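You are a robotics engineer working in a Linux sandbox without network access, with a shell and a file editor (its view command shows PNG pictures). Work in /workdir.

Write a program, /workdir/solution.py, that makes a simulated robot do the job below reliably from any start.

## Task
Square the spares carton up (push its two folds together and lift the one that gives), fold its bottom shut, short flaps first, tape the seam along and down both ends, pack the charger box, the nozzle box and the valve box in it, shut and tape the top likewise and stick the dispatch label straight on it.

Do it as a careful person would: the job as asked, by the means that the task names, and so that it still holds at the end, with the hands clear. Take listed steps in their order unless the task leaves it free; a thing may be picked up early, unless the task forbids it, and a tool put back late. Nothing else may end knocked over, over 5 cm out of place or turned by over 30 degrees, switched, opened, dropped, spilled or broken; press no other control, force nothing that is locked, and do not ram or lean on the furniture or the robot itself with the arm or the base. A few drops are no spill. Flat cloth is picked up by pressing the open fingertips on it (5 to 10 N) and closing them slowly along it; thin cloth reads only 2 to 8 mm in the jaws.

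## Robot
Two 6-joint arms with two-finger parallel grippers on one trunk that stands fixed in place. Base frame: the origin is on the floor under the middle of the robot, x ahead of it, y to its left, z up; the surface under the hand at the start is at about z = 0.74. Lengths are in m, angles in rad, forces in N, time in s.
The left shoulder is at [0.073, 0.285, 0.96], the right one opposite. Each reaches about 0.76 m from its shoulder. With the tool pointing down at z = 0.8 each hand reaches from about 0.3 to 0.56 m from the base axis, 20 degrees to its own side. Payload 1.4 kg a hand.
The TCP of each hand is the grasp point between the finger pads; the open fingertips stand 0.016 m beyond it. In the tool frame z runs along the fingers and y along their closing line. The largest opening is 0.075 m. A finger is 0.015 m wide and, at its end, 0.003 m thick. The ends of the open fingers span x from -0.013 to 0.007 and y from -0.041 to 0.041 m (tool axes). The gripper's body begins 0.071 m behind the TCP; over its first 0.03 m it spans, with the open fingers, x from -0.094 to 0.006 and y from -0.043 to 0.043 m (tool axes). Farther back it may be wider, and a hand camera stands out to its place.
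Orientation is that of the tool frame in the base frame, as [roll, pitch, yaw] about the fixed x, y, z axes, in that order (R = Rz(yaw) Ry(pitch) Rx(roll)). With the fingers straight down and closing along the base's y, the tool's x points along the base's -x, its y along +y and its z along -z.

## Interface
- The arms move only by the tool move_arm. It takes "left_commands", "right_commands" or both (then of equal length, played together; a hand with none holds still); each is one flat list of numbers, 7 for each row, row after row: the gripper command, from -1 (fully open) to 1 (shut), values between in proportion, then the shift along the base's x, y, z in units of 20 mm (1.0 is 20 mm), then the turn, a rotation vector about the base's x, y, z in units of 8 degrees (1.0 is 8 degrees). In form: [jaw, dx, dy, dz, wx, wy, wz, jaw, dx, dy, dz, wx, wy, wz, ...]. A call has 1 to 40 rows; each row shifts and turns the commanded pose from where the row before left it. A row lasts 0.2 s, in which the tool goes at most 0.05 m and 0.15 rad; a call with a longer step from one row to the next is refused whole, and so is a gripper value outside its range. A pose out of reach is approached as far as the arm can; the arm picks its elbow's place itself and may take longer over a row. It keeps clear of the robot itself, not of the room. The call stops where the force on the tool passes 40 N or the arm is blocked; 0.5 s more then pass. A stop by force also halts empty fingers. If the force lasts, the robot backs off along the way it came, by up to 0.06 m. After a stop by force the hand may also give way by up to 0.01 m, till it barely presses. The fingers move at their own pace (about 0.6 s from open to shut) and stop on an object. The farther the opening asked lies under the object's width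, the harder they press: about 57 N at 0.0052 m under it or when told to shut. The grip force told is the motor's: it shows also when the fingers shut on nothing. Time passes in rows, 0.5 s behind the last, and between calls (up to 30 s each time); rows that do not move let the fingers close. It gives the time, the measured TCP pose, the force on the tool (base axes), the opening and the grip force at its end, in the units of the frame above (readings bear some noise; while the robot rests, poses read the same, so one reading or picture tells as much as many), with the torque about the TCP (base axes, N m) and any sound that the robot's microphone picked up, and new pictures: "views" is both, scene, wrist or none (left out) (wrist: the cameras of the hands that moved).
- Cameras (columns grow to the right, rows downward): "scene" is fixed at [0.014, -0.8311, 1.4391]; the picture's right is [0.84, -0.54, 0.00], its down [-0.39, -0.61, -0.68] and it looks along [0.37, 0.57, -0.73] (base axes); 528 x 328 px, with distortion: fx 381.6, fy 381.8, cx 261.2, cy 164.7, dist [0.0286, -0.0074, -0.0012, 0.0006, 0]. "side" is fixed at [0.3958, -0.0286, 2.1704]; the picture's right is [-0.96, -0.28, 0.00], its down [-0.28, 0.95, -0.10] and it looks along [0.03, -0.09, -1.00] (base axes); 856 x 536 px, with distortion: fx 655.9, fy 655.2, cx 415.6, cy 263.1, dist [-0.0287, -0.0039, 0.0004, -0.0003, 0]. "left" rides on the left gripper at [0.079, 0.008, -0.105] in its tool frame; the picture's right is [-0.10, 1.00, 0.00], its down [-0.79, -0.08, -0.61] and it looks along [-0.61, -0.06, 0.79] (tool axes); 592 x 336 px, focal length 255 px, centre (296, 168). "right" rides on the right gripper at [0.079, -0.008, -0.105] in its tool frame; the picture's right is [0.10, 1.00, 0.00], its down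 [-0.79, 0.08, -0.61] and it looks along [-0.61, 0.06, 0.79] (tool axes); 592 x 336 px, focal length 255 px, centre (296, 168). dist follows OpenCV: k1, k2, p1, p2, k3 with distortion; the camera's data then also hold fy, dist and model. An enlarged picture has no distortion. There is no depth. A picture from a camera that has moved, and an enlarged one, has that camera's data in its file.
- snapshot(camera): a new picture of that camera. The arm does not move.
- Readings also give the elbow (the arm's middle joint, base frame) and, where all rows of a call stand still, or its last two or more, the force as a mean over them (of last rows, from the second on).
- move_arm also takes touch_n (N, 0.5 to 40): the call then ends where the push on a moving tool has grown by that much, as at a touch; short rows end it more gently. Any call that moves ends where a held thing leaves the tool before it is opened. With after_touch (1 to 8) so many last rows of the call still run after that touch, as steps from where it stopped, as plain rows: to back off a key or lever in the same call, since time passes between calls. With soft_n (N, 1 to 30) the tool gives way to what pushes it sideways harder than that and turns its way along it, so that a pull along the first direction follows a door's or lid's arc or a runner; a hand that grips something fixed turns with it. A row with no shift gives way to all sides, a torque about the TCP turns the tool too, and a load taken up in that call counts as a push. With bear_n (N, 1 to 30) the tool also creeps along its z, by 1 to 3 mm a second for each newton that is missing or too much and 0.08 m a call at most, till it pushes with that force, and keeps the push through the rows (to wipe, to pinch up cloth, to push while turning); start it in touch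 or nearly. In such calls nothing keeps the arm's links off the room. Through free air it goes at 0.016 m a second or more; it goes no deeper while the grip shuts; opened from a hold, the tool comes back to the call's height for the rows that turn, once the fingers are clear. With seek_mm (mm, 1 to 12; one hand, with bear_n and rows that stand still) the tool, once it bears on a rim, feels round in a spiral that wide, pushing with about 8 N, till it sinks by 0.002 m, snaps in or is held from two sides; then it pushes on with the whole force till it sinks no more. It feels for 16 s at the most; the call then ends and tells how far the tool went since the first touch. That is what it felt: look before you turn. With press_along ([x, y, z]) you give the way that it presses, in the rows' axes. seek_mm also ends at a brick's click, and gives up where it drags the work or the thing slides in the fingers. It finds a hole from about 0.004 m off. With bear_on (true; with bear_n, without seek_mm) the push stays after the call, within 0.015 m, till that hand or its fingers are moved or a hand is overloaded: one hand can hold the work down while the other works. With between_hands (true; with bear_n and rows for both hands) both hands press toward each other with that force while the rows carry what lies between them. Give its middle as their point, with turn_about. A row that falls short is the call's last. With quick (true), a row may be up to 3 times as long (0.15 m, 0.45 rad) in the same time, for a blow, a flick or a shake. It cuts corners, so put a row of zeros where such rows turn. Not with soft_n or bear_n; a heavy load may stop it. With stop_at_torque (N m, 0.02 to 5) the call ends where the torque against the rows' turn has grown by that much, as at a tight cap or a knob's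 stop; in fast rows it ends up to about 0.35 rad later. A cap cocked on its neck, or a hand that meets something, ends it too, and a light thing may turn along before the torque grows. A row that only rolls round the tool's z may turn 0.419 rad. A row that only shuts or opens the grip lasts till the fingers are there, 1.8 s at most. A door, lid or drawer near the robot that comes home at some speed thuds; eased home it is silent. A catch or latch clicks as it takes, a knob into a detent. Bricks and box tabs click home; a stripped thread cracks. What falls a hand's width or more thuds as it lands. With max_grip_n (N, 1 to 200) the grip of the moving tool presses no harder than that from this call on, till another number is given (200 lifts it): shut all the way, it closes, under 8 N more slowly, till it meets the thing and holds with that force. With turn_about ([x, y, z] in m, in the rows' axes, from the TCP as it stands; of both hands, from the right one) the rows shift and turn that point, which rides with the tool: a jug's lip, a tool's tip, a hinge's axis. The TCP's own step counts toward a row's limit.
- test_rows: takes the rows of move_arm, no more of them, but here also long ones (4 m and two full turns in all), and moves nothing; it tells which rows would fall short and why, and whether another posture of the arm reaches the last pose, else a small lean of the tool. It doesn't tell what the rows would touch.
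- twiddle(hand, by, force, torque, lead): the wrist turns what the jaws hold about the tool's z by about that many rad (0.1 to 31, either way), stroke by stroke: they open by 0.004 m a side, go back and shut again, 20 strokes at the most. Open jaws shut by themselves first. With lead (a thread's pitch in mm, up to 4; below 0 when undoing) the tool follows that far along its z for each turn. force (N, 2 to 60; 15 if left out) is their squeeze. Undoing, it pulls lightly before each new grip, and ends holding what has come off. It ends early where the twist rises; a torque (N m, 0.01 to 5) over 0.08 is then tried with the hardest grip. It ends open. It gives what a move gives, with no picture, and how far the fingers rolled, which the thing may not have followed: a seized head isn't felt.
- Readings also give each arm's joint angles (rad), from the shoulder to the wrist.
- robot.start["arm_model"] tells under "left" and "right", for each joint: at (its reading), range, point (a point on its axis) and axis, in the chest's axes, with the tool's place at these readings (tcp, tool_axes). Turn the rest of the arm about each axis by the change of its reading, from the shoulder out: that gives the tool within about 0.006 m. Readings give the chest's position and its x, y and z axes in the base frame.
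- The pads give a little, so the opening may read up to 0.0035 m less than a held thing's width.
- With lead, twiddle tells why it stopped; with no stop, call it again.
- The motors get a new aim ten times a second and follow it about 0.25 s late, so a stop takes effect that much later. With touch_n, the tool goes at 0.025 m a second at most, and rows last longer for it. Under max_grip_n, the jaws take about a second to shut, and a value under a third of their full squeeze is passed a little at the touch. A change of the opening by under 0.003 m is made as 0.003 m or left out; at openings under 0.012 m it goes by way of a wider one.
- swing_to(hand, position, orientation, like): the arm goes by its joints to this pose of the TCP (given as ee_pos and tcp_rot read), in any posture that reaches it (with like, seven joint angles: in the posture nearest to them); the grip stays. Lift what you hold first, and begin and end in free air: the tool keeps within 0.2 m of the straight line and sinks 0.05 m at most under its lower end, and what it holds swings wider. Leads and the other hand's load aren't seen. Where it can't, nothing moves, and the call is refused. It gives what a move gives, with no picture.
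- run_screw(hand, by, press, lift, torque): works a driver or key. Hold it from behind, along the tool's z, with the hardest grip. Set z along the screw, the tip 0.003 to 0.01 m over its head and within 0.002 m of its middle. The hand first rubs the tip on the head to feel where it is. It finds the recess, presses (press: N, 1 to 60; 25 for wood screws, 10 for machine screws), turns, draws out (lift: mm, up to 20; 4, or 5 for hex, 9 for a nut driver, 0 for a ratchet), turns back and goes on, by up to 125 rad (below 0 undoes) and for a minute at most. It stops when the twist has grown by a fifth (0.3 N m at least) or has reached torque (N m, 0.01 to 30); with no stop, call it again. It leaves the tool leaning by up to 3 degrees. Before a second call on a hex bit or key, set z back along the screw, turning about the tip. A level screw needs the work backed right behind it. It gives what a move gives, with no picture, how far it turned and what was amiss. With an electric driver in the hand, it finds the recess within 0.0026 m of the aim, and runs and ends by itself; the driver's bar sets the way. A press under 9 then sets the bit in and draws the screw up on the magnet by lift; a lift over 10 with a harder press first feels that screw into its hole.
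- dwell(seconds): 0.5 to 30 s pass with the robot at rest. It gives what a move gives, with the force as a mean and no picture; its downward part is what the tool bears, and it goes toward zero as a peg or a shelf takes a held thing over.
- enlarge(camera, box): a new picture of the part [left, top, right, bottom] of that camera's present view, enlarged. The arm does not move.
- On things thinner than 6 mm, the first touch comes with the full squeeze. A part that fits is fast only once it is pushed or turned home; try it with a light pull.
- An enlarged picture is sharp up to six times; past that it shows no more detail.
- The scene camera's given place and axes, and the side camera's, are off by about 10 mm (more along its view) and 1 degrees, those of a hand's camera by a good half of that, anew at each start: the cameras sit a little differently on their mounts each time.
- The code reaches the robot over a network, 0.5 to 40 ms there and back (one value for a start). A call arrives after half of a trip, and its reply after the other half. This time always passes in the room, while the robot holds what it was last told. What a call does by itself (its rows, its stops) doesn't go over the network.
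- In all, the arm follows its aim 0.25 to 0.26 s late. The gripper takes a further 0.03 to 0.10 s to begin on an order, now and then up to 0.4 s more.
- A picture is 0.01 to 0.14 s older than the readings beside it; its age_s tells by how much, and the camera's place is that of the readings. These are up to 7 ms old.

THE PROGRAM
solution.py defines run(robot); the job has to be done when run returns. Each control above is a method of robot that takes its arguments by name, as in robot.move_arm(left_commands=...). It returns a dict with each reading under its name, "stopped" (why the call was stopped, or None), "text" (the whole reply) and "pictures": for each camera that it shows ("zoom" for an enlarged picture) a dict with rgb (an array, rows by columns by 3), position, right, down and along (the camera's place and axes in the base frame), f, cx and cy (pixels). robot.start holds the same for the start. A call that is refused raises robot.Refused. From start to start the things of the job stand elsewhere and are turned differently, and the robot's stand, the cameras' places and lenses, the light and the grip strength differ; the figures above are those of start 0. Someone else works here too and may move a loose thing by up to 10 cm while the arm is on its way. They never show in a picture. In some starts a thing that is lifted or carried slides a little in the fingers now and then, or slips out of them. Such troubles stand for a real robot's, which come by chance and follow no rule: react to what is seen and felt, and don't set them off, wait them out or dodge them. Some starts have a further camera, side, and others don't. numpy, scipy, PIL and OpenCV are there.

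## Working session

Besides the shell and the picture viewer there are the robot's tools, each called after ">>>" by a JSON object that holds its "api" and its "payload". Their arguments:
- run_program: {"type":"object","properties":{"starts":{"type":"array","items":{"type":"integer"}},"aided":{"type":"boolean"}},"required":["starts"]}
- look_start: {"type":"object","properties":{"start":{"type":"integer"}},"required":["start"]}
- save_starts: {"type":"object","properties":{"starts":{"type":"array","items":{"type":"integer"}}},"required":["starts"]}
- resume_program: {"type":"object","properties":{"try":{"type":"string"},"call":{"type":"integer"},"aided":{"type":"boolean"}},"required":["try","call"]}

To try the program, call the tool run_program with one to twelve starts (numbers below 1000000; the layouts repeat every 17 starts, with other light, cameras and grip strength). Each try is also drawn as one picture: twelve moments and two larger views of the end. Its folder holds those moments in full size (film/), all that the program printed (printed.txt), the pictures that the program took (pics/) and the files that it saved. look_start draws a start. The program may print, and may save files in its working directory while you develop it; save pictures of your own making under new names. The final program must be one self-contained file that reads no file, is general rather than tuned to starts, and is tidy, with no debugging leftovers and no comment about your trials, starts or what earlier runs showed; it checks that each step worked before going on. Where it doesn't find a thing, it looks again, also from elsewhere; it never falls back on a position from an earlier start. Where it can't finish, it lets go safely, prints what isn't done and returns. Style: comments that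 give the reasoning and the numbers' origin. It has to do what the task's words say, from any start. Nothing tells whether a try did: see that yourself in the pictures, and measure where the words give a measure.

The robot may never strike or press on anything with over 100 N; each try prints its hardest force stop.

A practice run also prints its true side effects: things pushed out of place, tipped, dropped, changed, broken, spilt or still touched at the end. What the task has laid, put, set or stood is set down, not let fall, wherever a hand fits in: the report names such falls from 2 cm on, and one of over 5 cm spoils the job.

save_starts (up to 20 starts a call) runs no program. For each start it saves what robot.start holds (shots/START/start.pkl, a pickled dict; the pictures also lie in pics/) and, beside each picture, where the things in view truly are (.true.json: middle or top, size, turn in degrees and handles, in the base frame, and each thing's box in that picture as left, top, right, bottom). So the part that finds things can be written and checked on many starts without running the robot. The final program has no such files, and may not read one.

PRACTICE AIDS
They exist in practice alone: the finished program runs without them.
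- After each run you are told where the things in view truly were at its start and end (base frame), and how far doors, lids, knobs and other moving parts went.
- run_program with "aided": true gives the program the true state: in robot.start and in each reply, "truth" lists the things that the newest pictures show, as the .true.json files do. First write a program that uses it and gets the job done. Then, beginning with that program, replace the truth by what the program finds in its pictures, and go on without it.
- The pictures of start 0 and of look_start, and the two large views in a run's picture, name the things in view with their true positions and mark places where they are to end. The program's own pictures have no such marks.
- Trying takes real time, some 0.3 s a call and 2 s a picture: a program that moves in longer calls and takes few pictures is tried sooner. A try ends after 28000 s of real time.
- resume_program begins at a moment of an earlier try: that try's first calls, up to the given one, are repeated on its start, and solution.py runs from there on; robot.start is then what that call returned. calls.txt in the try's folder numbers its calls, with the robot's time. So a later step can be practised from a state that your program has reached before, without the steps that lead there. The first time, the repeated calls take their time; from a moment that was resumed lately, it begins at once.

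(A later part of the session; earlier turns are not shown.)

```bash
cd /workdir; wc -l src/*.py dev/*.py; cat src/a_base.py src/b_arm.py
```

```text
   114 src/a_base.py
   379 src/b_arm.py
   261 src/c_vision.py
   153 src/d_things.py
   319 src/e_look.py
   273 src/f_square.py
   147 src/g_flaps.py
    13 src/z_job.py
   148 dev/base.py
    45 dev/calfit.py
    43 dev/calfit2.py
    52 dev/camfit.py
    12 dev/crop.py
    13 dev/dry.py
    21 dev/fake.py
    26 dev/fiterr.py
    33 dev/fitkin.py
    29 dev/geom.py
   115 dev/h.py
    38 dev/kin.py
    26 dev/layouts.py
    23 dev/off.py
    17 dev/ortho.py
   255 dev/rig2.py
    23 dev/search1.py
    24 dev/search2.py
    25 dev/search3.py
    23 dev/search4.py
    30 dev/search5.py
    23 dev/search6.py
    12 dev/search7.py
    14 dev/sheet.py
    27 dev/sph.py
     0 dev/stubs.py
    16 dev/survey.py
    12 dev/t1.py
    13 dev/t2.py
  2797 total
from contextlib import suppress

import cv2
import numpy as np
from scipy.ndimage import map_coordinates
from scipy.spatial import ConvexHull
from scipy.spatial.transform import Rotation

X, Y, Z = np.eye(3)
TABLE = 0.74                    # height of the work surface; the arms are calibrated against it
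HANDS = ("left", "right")


class Trouble(Exception):
    """A step did not work out."""


# ---------------------------------------------------------------------------------------------
# Small geometry. Lengths are in m; angles are in degrees, except joint angles and rotation vectors.
# ---------------------------------------------------------------------------------------------

def vec(*values):
    return np.array(values, float)


def norm(v):
    return np.linalg.norm(v, axis=-1)


def unit(v):
    return np.asarray(v, float) / norm(v)[..., None]


def sin(degrees):
    return np.sin(np.radians(degrees))


def cos(degrees):
    return np.cos(np.radians(degrees))


def wrap(degrees, period=360):
    return (degrees + period / 2) % period - period / 2


def bearing(v):
    return np.degrees(np.arctan2(v[1], v[0]))


def heading(yaw):
    return vec(cos(yaw), sin(yaw), 0)


def spin(axis, radians):
    """Rotation matrices about a unit axis, for one angle or an array of them."""
    x, y, z = axis
    k = np.array([[0, -z, y], [z, 0, -x], [-y, x, 0]])
    a = np.asarray(radians, float)[..., None, None]
    return np.eye(3) + np.sin(a) * k + (1 - np.cos(a)) * (k @ k)


def turn(axis, degrees):
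    return spin(unit(axis), np.radians(degrees))


def rotvec(R):
    return Rotation.from_matrix(R).as_rotvec()


def matrix(v):
    return Rotation.from_rotvec(v).as_matrix()


def frame(z, x):
    """Axes (as columns) with this z, and x as near as can be to the one given."""
    z = unit(z)
    x = unit(x - z * (x @ z))
    return np.column_stack([x, np.cross(z, x), z])


def beads(a, b, ra, rb, n):
    """A row of n spheres [x, y, z, radius] from a to b."""
    return np.linspace([*a, ra], [*b, rb], n)


SIGNS = np.array([[i, j, k] for i in (-1, 1) for j in (-1, 1) for k in (-1, 1)])


class Block:
    """An oriented box: an obstacle for the planner, and a part of a model for the cameras."""

    def __init__(self, centre, axes, size):
        self.centre, self.axes, self.half = np.asarray(centre, float), axes, np.asarray(size, float) / 2

    def corners(self):
        return self.centre + (SIGNS * self.half) @ self.axes.T

    def gap(self, spheres):
        d = np.abs((spheres[..., :3] - self.centre) @ self.axes) - self.half
        return norm(np.maximum(d, 0)) + np.minimum(d.max(-1), 0) - spheres[..., 3]

    def hides(self, eye, points):
        """Which points lie behind the block, seen from the eye."""
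        start, rays = (eye - self.centre) @ self.axes, (points - eye) @ self.axes + 1e-9
        a, b = (-self.half - start) / rays, (self.half - start) / rays
        return np.maximum(np.minimum(a, b).max(-1), 0) < np.minimum(np.maximum(a, b).min(-1), 0.98)

    def spheres(self, radius):
        """Spheres that fill the block, for when a hand carries it."""
        reach = np.maximum(self.half - 0.7 * radius, 0)
        grid = np.meshgrid(*[np.linspace(-r, r, int(np.ceil(1.4 * r / radius)) + 1) for r in reach])
        points = self.centre + np.stack(grid, -1).reshape(-1, 3) @ self.axes.T
        return np.c_[points, np.full(len(points), radius)]


# ---------------------------------------------------------------------------------------------
# The arms
# ---------------------------------------------------------------------------------------------

# Joint ranges and link lengths as robot.start["arm_model"] gives them (its third joint is a dummy).
RANGE = np.array([[-2.583, 3.019], [-1.535, 2.059], [0.035, 3.054], [-1.535, 1.535], [0.035, 3.106], [-2.059, 2.059]])
MOUNT, SHOULDER, UPPER, FORE, WRIST, HAND = vec(0.06, 0.3, 0.96), 0.02, 0.264, vec(0.245, 0, 0.06), 0.074, vec(0.1663, 0, -0.044)
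TOOL_AXES = np.column_stack([-Z, Y, X])
TIP = 0.016                     # the fingertips stand this far beyond the TCP
OPEN = 0.075
MARGIN = 0.03                   # free moves keep this far from everything; the tool strays by half as much
# Each joint acts as a spring with dry friction: it stops short of its aim by LAG (rad) and gives
# way by torque / STIFFNESS. Both follow from commanded against measured angles.
LAG = vec(0.006, 0.013, 0.013, 0.017, 0.017, 0.016)
STIFFNESS = vec(80, 80, 80, 10, 10, 10)
# Spread of what the readings do not show: the arm's mounting (shift, tilt), the zeros of its
# joints, and its camera's mounting (shift, tilt). These 18 numbers are found anew at each start.
ERROR_SPREAD = np.repeat([0.007, 0.02, 0.03, 0.03, 0.005, 0.01], 3)


def hand_spheres(opening):
    """The hand in tool axes: two wedge-shaped fingers, the body, and the camera on its stalk."""
    rows = []
    for s in (1, -1):
        y = s * opening / 2
        rows += [beads((-0.003, y + s * 0.002, 0.010), (-0.004, y + s * 0.011, -0.06), 0.008, 0.013, 6),
                 beads((-0.02, y + s * 0.005, -0.005), (-0.078, y + s * 0.011, -0.065), 0.007, 0.013, 5),
                 beads((-0.025, y + s * 0.008, -0.035), (-0.04, y + s * 0.011, -0.06), 0.012, 0.016, 2)]
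    rows += [beads((x, -0.04, -0.088), (x, 0.04, -0.088), 0.021, 0.021, 3) for x in (-0.075, -0.044, -0.012)]
    rows += [beads((-0.044, 0, -0.12), (-0.044, 0, -0.166), 0.038, 0.04, 3),
             beads((0.01, 0, -0.112), (0.06, 0, -0.112), 0.01, 0.01, 4), [[0.087, 0, -0.112, 0.026]]]
    return np.vstack(rows)


class Way:
    """A waypoint: the TCP's true pose, the jaws' opening (None keeps it) and the force to push with."""

    def __init__(self, p, R, jaw=None, push=(0, 0, 0)):
        self.p, self.R, self.jaw, self.push = np.asarray(p, float), R, jaw, np.asarray(push, float)

    def shifted(self, by, jaw=None):
        return Way(self.p + by, self.R, self.jaw if jaw is None else jaw)

    def back(self, distance, jaw=None):
        return self.shifted(-self.R[:, 2] * distance, jaw)


def tip_at(point, R, jaw=None, push=(0, 0, 0)):
    return Way(point - R[:, 2] * TIP, R, jaw, push)


def pointing(toward, tilt, roll=0):
    """Tool axes with the fingers tilted from straight down toward a bearing. At roll 0 the camera is on the low side."""
    return frame(heading(toward) * sin(tilt) - Z * cos(tilt), -heading(toward) * cos(tilt) - Z * sin(tilt)) @ turn(Z, roll)


class Arm:
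    """Kinematics of one arm, and what is known of its state."""

    def __init__(self, name):
        self.name = name
        self.side = 1 if name == "right" else -1
        self.mount = MOUNT * vec(1, -self.side, 1)
        self.error = np.zeros(18)
        self.q = self.aim = self.command = None     # measured joints, wanted joints, last commanded pose
        self.width = self.jaw = OPEN                # measured and wanted opening
        self.drift = np.zeros(6)                    # which way each joint last went, -1 to 1
        self.bias = np.zeros(6)                     # what is left of the joints' lag, near one pose
        self.push = np.zeros(3)
        self.let_go()

    def let_go(self):
        """Forget the held thing: its spheres, its weight (N) and middle, and the point that pushes (tool axes)."""
        self.cargo, self.weight, self.weight_at, self.point = np.zeros((0, 4)), 0.0, np.zeros(3), Z * TIP

    def holds(self):
        return self.width > self.jaw + 0.0012

    def chain(self, q):
        """TCP, tool axes, and the joints' places and axes as the readings have them; q may be a stack."""
        s = self.side
        q = np.moveaxis(np.asarray(q, float), -1, 0)
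        R1 = spin(Z, s * q[0])
        R2, R3, R4 = (R1 @ spin(Y, a) for a in np.cumsum([q[1], q[2] - np.pi / 2, q[3]], axis=0))
        R5 = R4 @ spin(Z, -s * (q[4] - np.pi / 2))
        R6 = R5 @ spin(X, s * q[5])
        shoulder = self.mount + R1[..., 0] * SHOULDER
        elbow = shoulder + R2[..., 2] * UPPER
        wrist = elbow + R3 @ FORE
        knuckle = wrist + R4[..., 0] * WRIST
        places = np.stack([self.mount + 0 * elbow, shoulder, elbow, wrist, knuckle, knuckle], -2)
        axes = np.stack([s * R1[..., 2], R1[..., 1], R1[..., 1], R1[..., 1], -s * R4[..., 2], s * R5[..., 0]], -2)
        return knuckle + R6 @ HAND, R6 @ TOOL_AXES, places, axes

    def solve(self, p, R):
        """Inverse of chain (elbow up): the joint angles, and how much reach is to spare."""
        s, fore = self.side, norm(FORE)
        knuckle = p - R @ TOOL_AXES.T @ HAND - self.mount
        pan = np.arctan2(knuckle[1], knuckle[0])
        R6 = spin(Z, -pan) @ R @ TOOL_AXES.T
        pitch = (np.arctan2(-R6[2, 0], R6[0, 0]) + 2) % (2 * np.pi) - 2
        yaw = np.arcsin(np.clip(R6[1, 0], -1, 1))
        rest = spin(Z, -yaw) @ spin(Y, -pitch) @ R6
        out, up = norm(knuckle[:2]) - SHOULDER - WRIST * np.cos(pitch), knuckle[2] + WRIST * np.sin(pitch)
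        span = np.hypot(out, up)
        bend = np.arccos(np.clip((span ** 2 - UPPER ** 2 - fore ** 2) / (2 * UPPER * fore), -1, 1))
        q2 = np.arctan2(out, up) - np.arctan2(fore * np.sin(bend), UPPER + fore * np.cos(bend))
        q3 = bend + np.arctan2(FORE[2], FORE[0])
        q = vec(s * pan, q2, q3, pitch - q2 - q3 + np.pi / 2, np.pi / 2 - s * yaw, s * np.arctan2(rest[2, 1], rest[1, 1]))
        return q, UPPER + fore - span

    def true(self, q=None, error=None):
        """Where the TCP, the tool axes and the joints truly are at these readings."""
        e = self.error if error is None else error
        p, R, places, _ = self.chain((self.q if q is None else q) + e[6:12])
        tilt, origin = matrix(e[3:6]), self.mount + e[:3]
        return origin + (p - self.mount) @ tilt.T, tilt @ R, origin + (places - self.mount) @ tilt.T

    def joints(self, way):
        """The readings at which the TCP is truly at way, and the reach to spare."""
        tilt = matrix(self.error[3:6])
        q, spare = self.solve(self.mount + (way.p - self.mount - self.error[:3]) @ tilt, tilt.T @ way.R)
        return q - self.error[6:12], spare

    def ease(self, q, spare=1.0):
        """How far (rad) a posture is from the joints' ends; below 0 it cannot be taken.
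        Near its ends the fifth joint folds the hand against the wrist, so it keeps 0.25 more."""
        margin = np.minimum(q - RANGE[:, 0], RANGE[:, 1] - q) - vec(0, 0, 0, 0, 0.25, 0)
        return np.minimum(margin.min(-1), 10 * spare)

    def here(self, jaw=None):
        """The pose that the hand was last sent to."""
        return Way(*self.true(self.aim)[:2], jaw)

    def spheres(self, q=None, opening=None, laden=True):
        """The arm as spheres: 15 from the shoulder to the wrist, then the hand and what it holds."""
        p, R, places = self.true(q)
        hand = np.vstack([hand_spheres(self.width if opening is None else opening), self.cargo[:None if laden else 0]])
        mix = np.vstack([np.linspace(np.eye(6)[i], np.eye(6)[i + 1], n) for i, n in ((1, 5), (2, 7), (3, 3))])
        radii = np.r_[np.linspace(0.055, 0.05, 5), np.linspace(0.048, 0.04, 7), [0.042] * 3, hand[:, 3]]
        centres = np.concatenate([mix @ places, p[..., None, :] + hand[:, :3] @ np.swapaxes(R, -1, -2)], -2)
        return np.concatenate([centres, np.broadcast_to(radii[:, None], centres.shape[:-1] + (1,))], -1)

    def levers(self, q, point):
        """Joint torques per newton (6 x 3) for a force at this point of the tool."""
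        p, R, places, axes = self.chain(q)
        return np.cross(axes, p + R @ point - places)

    def give(self, q):
        """How far the pushing point gives way for each newton (3 x 3)."""
        levers = self.levers(q, self.point)
        return levers.T @ (levers / STIFFNESS[:, None])

    def sag(self, q):
        return LAG * self.drift + self.bias + self.levers(q, self.weight_at) @ Z * self.weight / STIFFNESS

    def command_for(self, q, push):
        """The pose to ask for so that the soft joints come to rest at q and push with that force."""
        self.drift = np.clip(self.drift + (q - self.aim) / 0.003, -1, 1)
        self.aim, self.push = q, push
        q = q + self.sag(q) + self.levers(q, self.point) @ push / STIFFNESS
        return self.chain(np.clip(q, RANGE[:, 0] + 0.005, RANGE[:, 1] - 0.005))[:2]

    def felt(self):
        """The force that the tool exerts, from how far the joints stay behind their command."""
        torque = (self.solve(*self.command)[0] - self.q - self.sag(self.q)) * STIFFNESS
        doubt = LAG * STIFFNESS
        return np.linalg.lstsq(self.levers(self.q, self.point) / doubt[:, None], torque / doubt, rcond=None)[0]

    def miss(self):
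        """From where the tool's pushing point should be to where it is."""
        (p, R, _), (p0, R0, _) = self.true(), self.true(self.aim)
        return p + R @ self.point - p0 - R0 @ self.point


def sphere_gap(a, b):
    """Least gap between each set of spheres in the stack a and the spheres b."""
    square = (a[..., :3] ** 2).sum(-1)[..., None] + (b[..., :3] ** 2).sum(-1)[..., None, :] \
        - 2 * a[..., :3] @ np.swapaxes(b[..., :3], -1, -2)
    return (np.sqrt(np.maximum(square, 0)) - a[..., 3:] - b[..., None, :, 3]).min((-1, -2))


class Rig:
    """Moves both arms along true poses, and finds ways round obstacles."""

    def __init__(self, robot):
        self.robot = robot
        self.arms = {name: Arm(name) for name in HANDS}
        self.heard = ""
        self.random = np.random.default_rng(0)
        self.read(robot.start)
        self.restart()

    def read(self, reply):
        for name, arm in self.arms.items():
            if name + "_ee_pos" in reply:
                R = Rotation.from_euler("xyz", reply[name + "_tcp_rot"]).as_matrix()
                arm.q = arm.solve(np.array(reply[name + "_ee_pos"]), R)[0]
                arm.width = reply[name + "_gripper_width"]

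    def restart(self):
        """At the start and after a stop, both hands' commands begin from the measured poses."""
        for arm in self.arms.values():
            arm.aim, arm.command = arm.q, arm.chain(arm.q)[:2]
            arm.drift, arm.bias, arm.push = np.zeros(6), np.zeros(6), np.zeros(3)

    def call(self, control, **arguments):
        try:
            reply = getattr(self.robot, control)(**arguments)
        except self.robot.Refused as refusal:
            raise Trouble(f"{control} was refused: {refusal}")
        self.read(reply)
        self.heard += reply["text"]
        return reply

    def play(self, tracks, **options):
        """Send tracks of (joints, opening, push), one sample for each 0.2 s, as rows of move_arm."""
        count = len(next(iter(tracks.values())))
        rows = {name: [] for name in tracks}
        for i in range(count):
            steps = {}
            for name, track in tracks.items():
                arm = self.arms[name]
                q, arm.jaw, push = track[i]
                before, arm.command = arm.command, arm.command_for(q, push)
                steps[name] = arm.command[0] - before[0], rotvec(arm.command[1] @ before[1].T)
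            # A row may go 0.05 m and 0.15 rad; its units are 20 mm and 8 degrees.
            parts = int(max(max(norm(d) / 0.049, norm(r) / 0.148) for d, r in steps.values())) + 1
            for name, (d, r) in steps.items():
                rows[name] += [[1 - 2 * self.arms[name].jaw / OPEN, *(d / parts / 0.02), *(r / parts / np.radians(8))]] * parts
            if i == count - 1 or len(rows[name]) > 35:
                reply = self.call("move_arm", **{n + "_commands": np.ravel(r).tolist() for n, r in rows.items()}, **options)
                rows = {name: [] for name in tracks}
                if reply["stopped"]:
                    self.restart()
                    raise Trouble("a move was stopped: " + reply["stopped"])
                # Rows that fall short leave the command where the arm got to.
                for arm in [self.arms[name] for name in tracks if name + " hand out of reach" in reply["text"]]:
                    short = norm(arm.miss())
                    arm.aim = arm.q
                    arm.command = arm.command_for(arm.q, arm.push)
                    if short > 0.02:
                        raise Trouble(f"the {arm.name} arm fell short")

    def move(self, speed=0.1, swivel=35, rate=20, wait=0, **ways):
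        """Straight moves through waypoints (left=..., right=...), the hands keeping step with each other."""
        ways = {name: way if isinstance(way, list) else [way] for name, way in ways.items()}
        last = {name: Way(*self.arms[name].true(self.arms[name].aim)[:2], self.arms[name].jaw, self.arms[name].push)
                for name in ways}
        tracks = {name: [] for name in ways}
        for i in range(max(map(len, ways.values()))):
            legs = {name: (last[name], way[min(i, len(way) - 1)]) for name, way in ways.items()}
            seconds = max(max(norm(b.p - a.p) / speed, np.degrees(norm(rotvec(b.R @ a.R.T))) / swivel, norm(b.push - a.push) / rate)
                          for a, b in legs.values())
            count = int(seconds / 0.2 - 1e-6) + 1
            for name, (a, b) in legs.items():
                arm, jaw = self.arms[name], a.jaw if b.jaw is None else b.jaw
                for f in np.arange(1, count + 1) / count:
                    q, spare = arm.joints(Way(a.p + f * (b.p - a.p), matrix(f * rotvec(b.R @ a.R.T)) @ a.R))
                    if arm.ease(q, spare) < -0.15:
                        raise Trouble(f"the {name} arm cannot reach {np.round(b.p, 2)}")
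                    tracks[name].append((q, jaw, a.push + f * (b.push - a.push)))
                last[name] = Way(b.p, b.R, jaw, b.push)
        # The spheres are about 10 mm fatter than the arms.
        gap = sphere_gap(*[arm.spheres(np.array([arm.aim] + [q for q, _, _ in tracks.get(name, [])])) for name, arm in self.arms.items()])
        if gap.min() < min(gap[0] - 0.003, -0.012):
            raise Trouble("the arms would meet")
        self.play({name: track + track[-1:] * round(wait / 0.2) for name, track in tracks.items()})

    def grip(self, name, opening, force=200):
        """Work the jaws of a hand that stands still; gives the opening reached."""
        arm = self.arms[name]
        self.play({name: [(arm.aim, opening, arm.push)] * 4}, max_grip_n=force)
        return arm.width

    def trim(self, *names):
        """Take out what friction has left of the error, before fine work near this pose."""
        for name in names:
            arm = self.arms[name]
            short = arm.aim - arm.q
            # A joint that has to go back must first cross its friction band.
            back = (np.abs(short) > 0.004) & (short * arm.drift < 0)
            arm.drift[back] = np.sign(short[back])
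            arm.bias += short * np.where(back, 0.5, 1)
        self.play({name: [(self.arms[name].aim, self.arms[name].jaw, self.arms[name].push)] for name in names})

    def clearance(self, name, q, blocks, opening=None, touched=None):
        """Least gap, for a stack of postures, to the table, the blocks, the arm's own links and the other arm.
        For work on the blocks in touched, the fingers' last 3 cm may touch those and the table, the rest may
        brush them, and the other arm is left out."""
        arm = self.arms[name]
        body = spheres = arm.spheres(q, opening)
        gaps = [block.gap(spheres[..., 3:, :]).min(-1) for block in blocks] + [sphere_gap(spheres[..., 15:, :], spheres[..., :9, :])]
        if touched is None:
            gaps.append(sphere_gap(spheres, self.arms[HANDS[name == "left"]].spheres()))
        else:
            body = np.delete(spheres, 15 + np.flatnonzero(hand_spheres(0)[:, 2] > TIP - 0.04), axis=-2)
            gaps += [block.gap(body).min(-1) + 0.006 for block in touched]
        return np.min(gaps + [(body[..., 2] - body[..., 3]).min(-1) - TABLE], axis=0)

    def way_out(self, name, q, blocks, opening):
        """A posture with more room that can be reached from q by a short straight shift which comes no nearer to anything."""
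        arm = self.arms[name]
        gap, (p, R, _) = self.clearance(name, q, blocks, opening), arm.true(q)
        if gap > MARGIN:
            return q
        shifts = [0.06 * unit(d) for d in [-R[:, 2], *(np.array(list(np.ndindex(3, 3, 3))) - 1)] if d.any()]
        ends, spare = map(np.array, zip(*[arm.joints(Way(p + shift, R)) for shift in shifts]))
        lines = np.linspace(q, ends, 9)[1:]
        gaps = self.clearance(name, lines, blocks, opening)
        merit = np.minimum(gaps, MARGIN + 0.004) + 2 * np.minimum(np.minimum.accumulate(gaps) - gap, 0) - 0.0005 * np.arange(8)[:, None]
        merit = np.where(arm.ease(lines) >= min(arm.ease(q), 0.05), merit, -1) - (spare < 0)
        return lines[np.unravel_index(merit.argmax(), merit.shape)] if merit.max() > gap else q

    def route(self, name, ends, blocks, opening):
        """Joint postures from one end to the other that keep the margin; nearer only where the ends are."""
        arm = self.arms[name]
        end_gap = self.clearance(name, ends, blocks, opening)

        def free(a, b):
            q = np.linspace(a, b, int(np.abs(b - a).max() / 0.04) + 2)
            wanted = (end_gap - 0.004 + 0.06 * np.abs(q[:, None] - ends).max(-1)).min(-1)
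            return (self.clearance(name, q, blocks, opening) >= np.minimum(wanted, MARGIN)).all()

        if free(*ends):
            return list(ends)
        # Two trees of postures grow from the ends till they meet; then corners are cut.
        trees = [[(q, None)] for q in ends]
        for i in range(1500):
            tree, facing = trees[i % 2], trees[1 - i % 2]
            target = np.clip(ends[i % 2] + self.random.normal(0, self.random.choice([0.2, 0.5, 1.0]), 6), *RANGE.T)
            near = min(tree, key=lambda node: norm(node[0] - target))
            q = near[0] + (target - near[0]) * min(1, 0.6 / norm(target - near[0]))
            if arm.ease(q) < 0.1 or not free(near[0], q):
                continue
            tree.append((q, near))
            met = min(facing, key=lambda node: norm(node[0] - q))
            if free(q, met[0]):
                break
        else:
            raise Trouble(f"no free way for the {name} arm")
        path = []
        for node in (tree[-1], met)[::1 - 2 * (i % 2)]:
            path.reverse()
            while node:
                path.append(node[0])
                node = node[1]
        for _ in range(60):
            if len(path) > 2:
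                i, j = np.sort(self.random.choice(len(path) - 1, 2, replace=False))
                a, b = (path[k] + (path[k + 1] - path[k]) * self.random.random() for k in (i, j))
                if free(a, b):
                    path[i + 1:j + 1] = [a, b]
        return path

    def travel(self, name, goal, blocks, jaw=None, pace=1.0):
        """Go through free air to a waypoint or a posture."""
        arm = self.arms[name]
        if isinstance(goal, Way):
            jaw = goal.jaw if jaw is None else jaw
            goal, spare = arm.joints(goal)
            if arm.ease(goal, spare) < -0.15:
                raise Trouble(f"the {name} arm cannot reach its goal")
        jaw = arm.jaw if jaw is None else jaw
        opening = max(jaw, arm.width)
        ends = np.array([self.way_out(name, q, blocks, opening) for q in (arm.aim, goal)])
        track = []
        # 0.2 m/s and 0.65 rad/s stay within what a row allows; near things it goes at under half of that.
        # The arm trails its command, so it waits at each corner, and takes 0.6 s to come to rest at the end.
        for path, share, rest in (([arm.aim, ends[0]], 0.45, 1), (self.route(name, ends, blocks, opening), pace, 2), ([ends[1], goal], 0.45, 3)):
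            dense = np.vstack([np.linspace(a, b, 20) for a, b in zip(path, path[1:])])
            p, R = arm.chain(dense)[:2]
            seconds = np.r_[0, np.cumsum(np.maximum(norm(np.diff(p, axis=0)) / 0.2, norm(rotvec(R[1:] @ np.swapaxes(R[:-1], 1, 2))) / 0.65))] / share
            times = np.linspace(0, seconds[-1], int(seconds[-1] / 0.2) + 2)[1:]
            if seconds[-1] > 1e-6:
                track += list(np.column_stack([np.interp(times, seconds, c) for c in dense.T])) + [path[-1]] * rest
        arm.bias = np.zeros(6)
        self.play({name: [(q, jaw, np.zeros(3)) for q in track + [goal]]})
```

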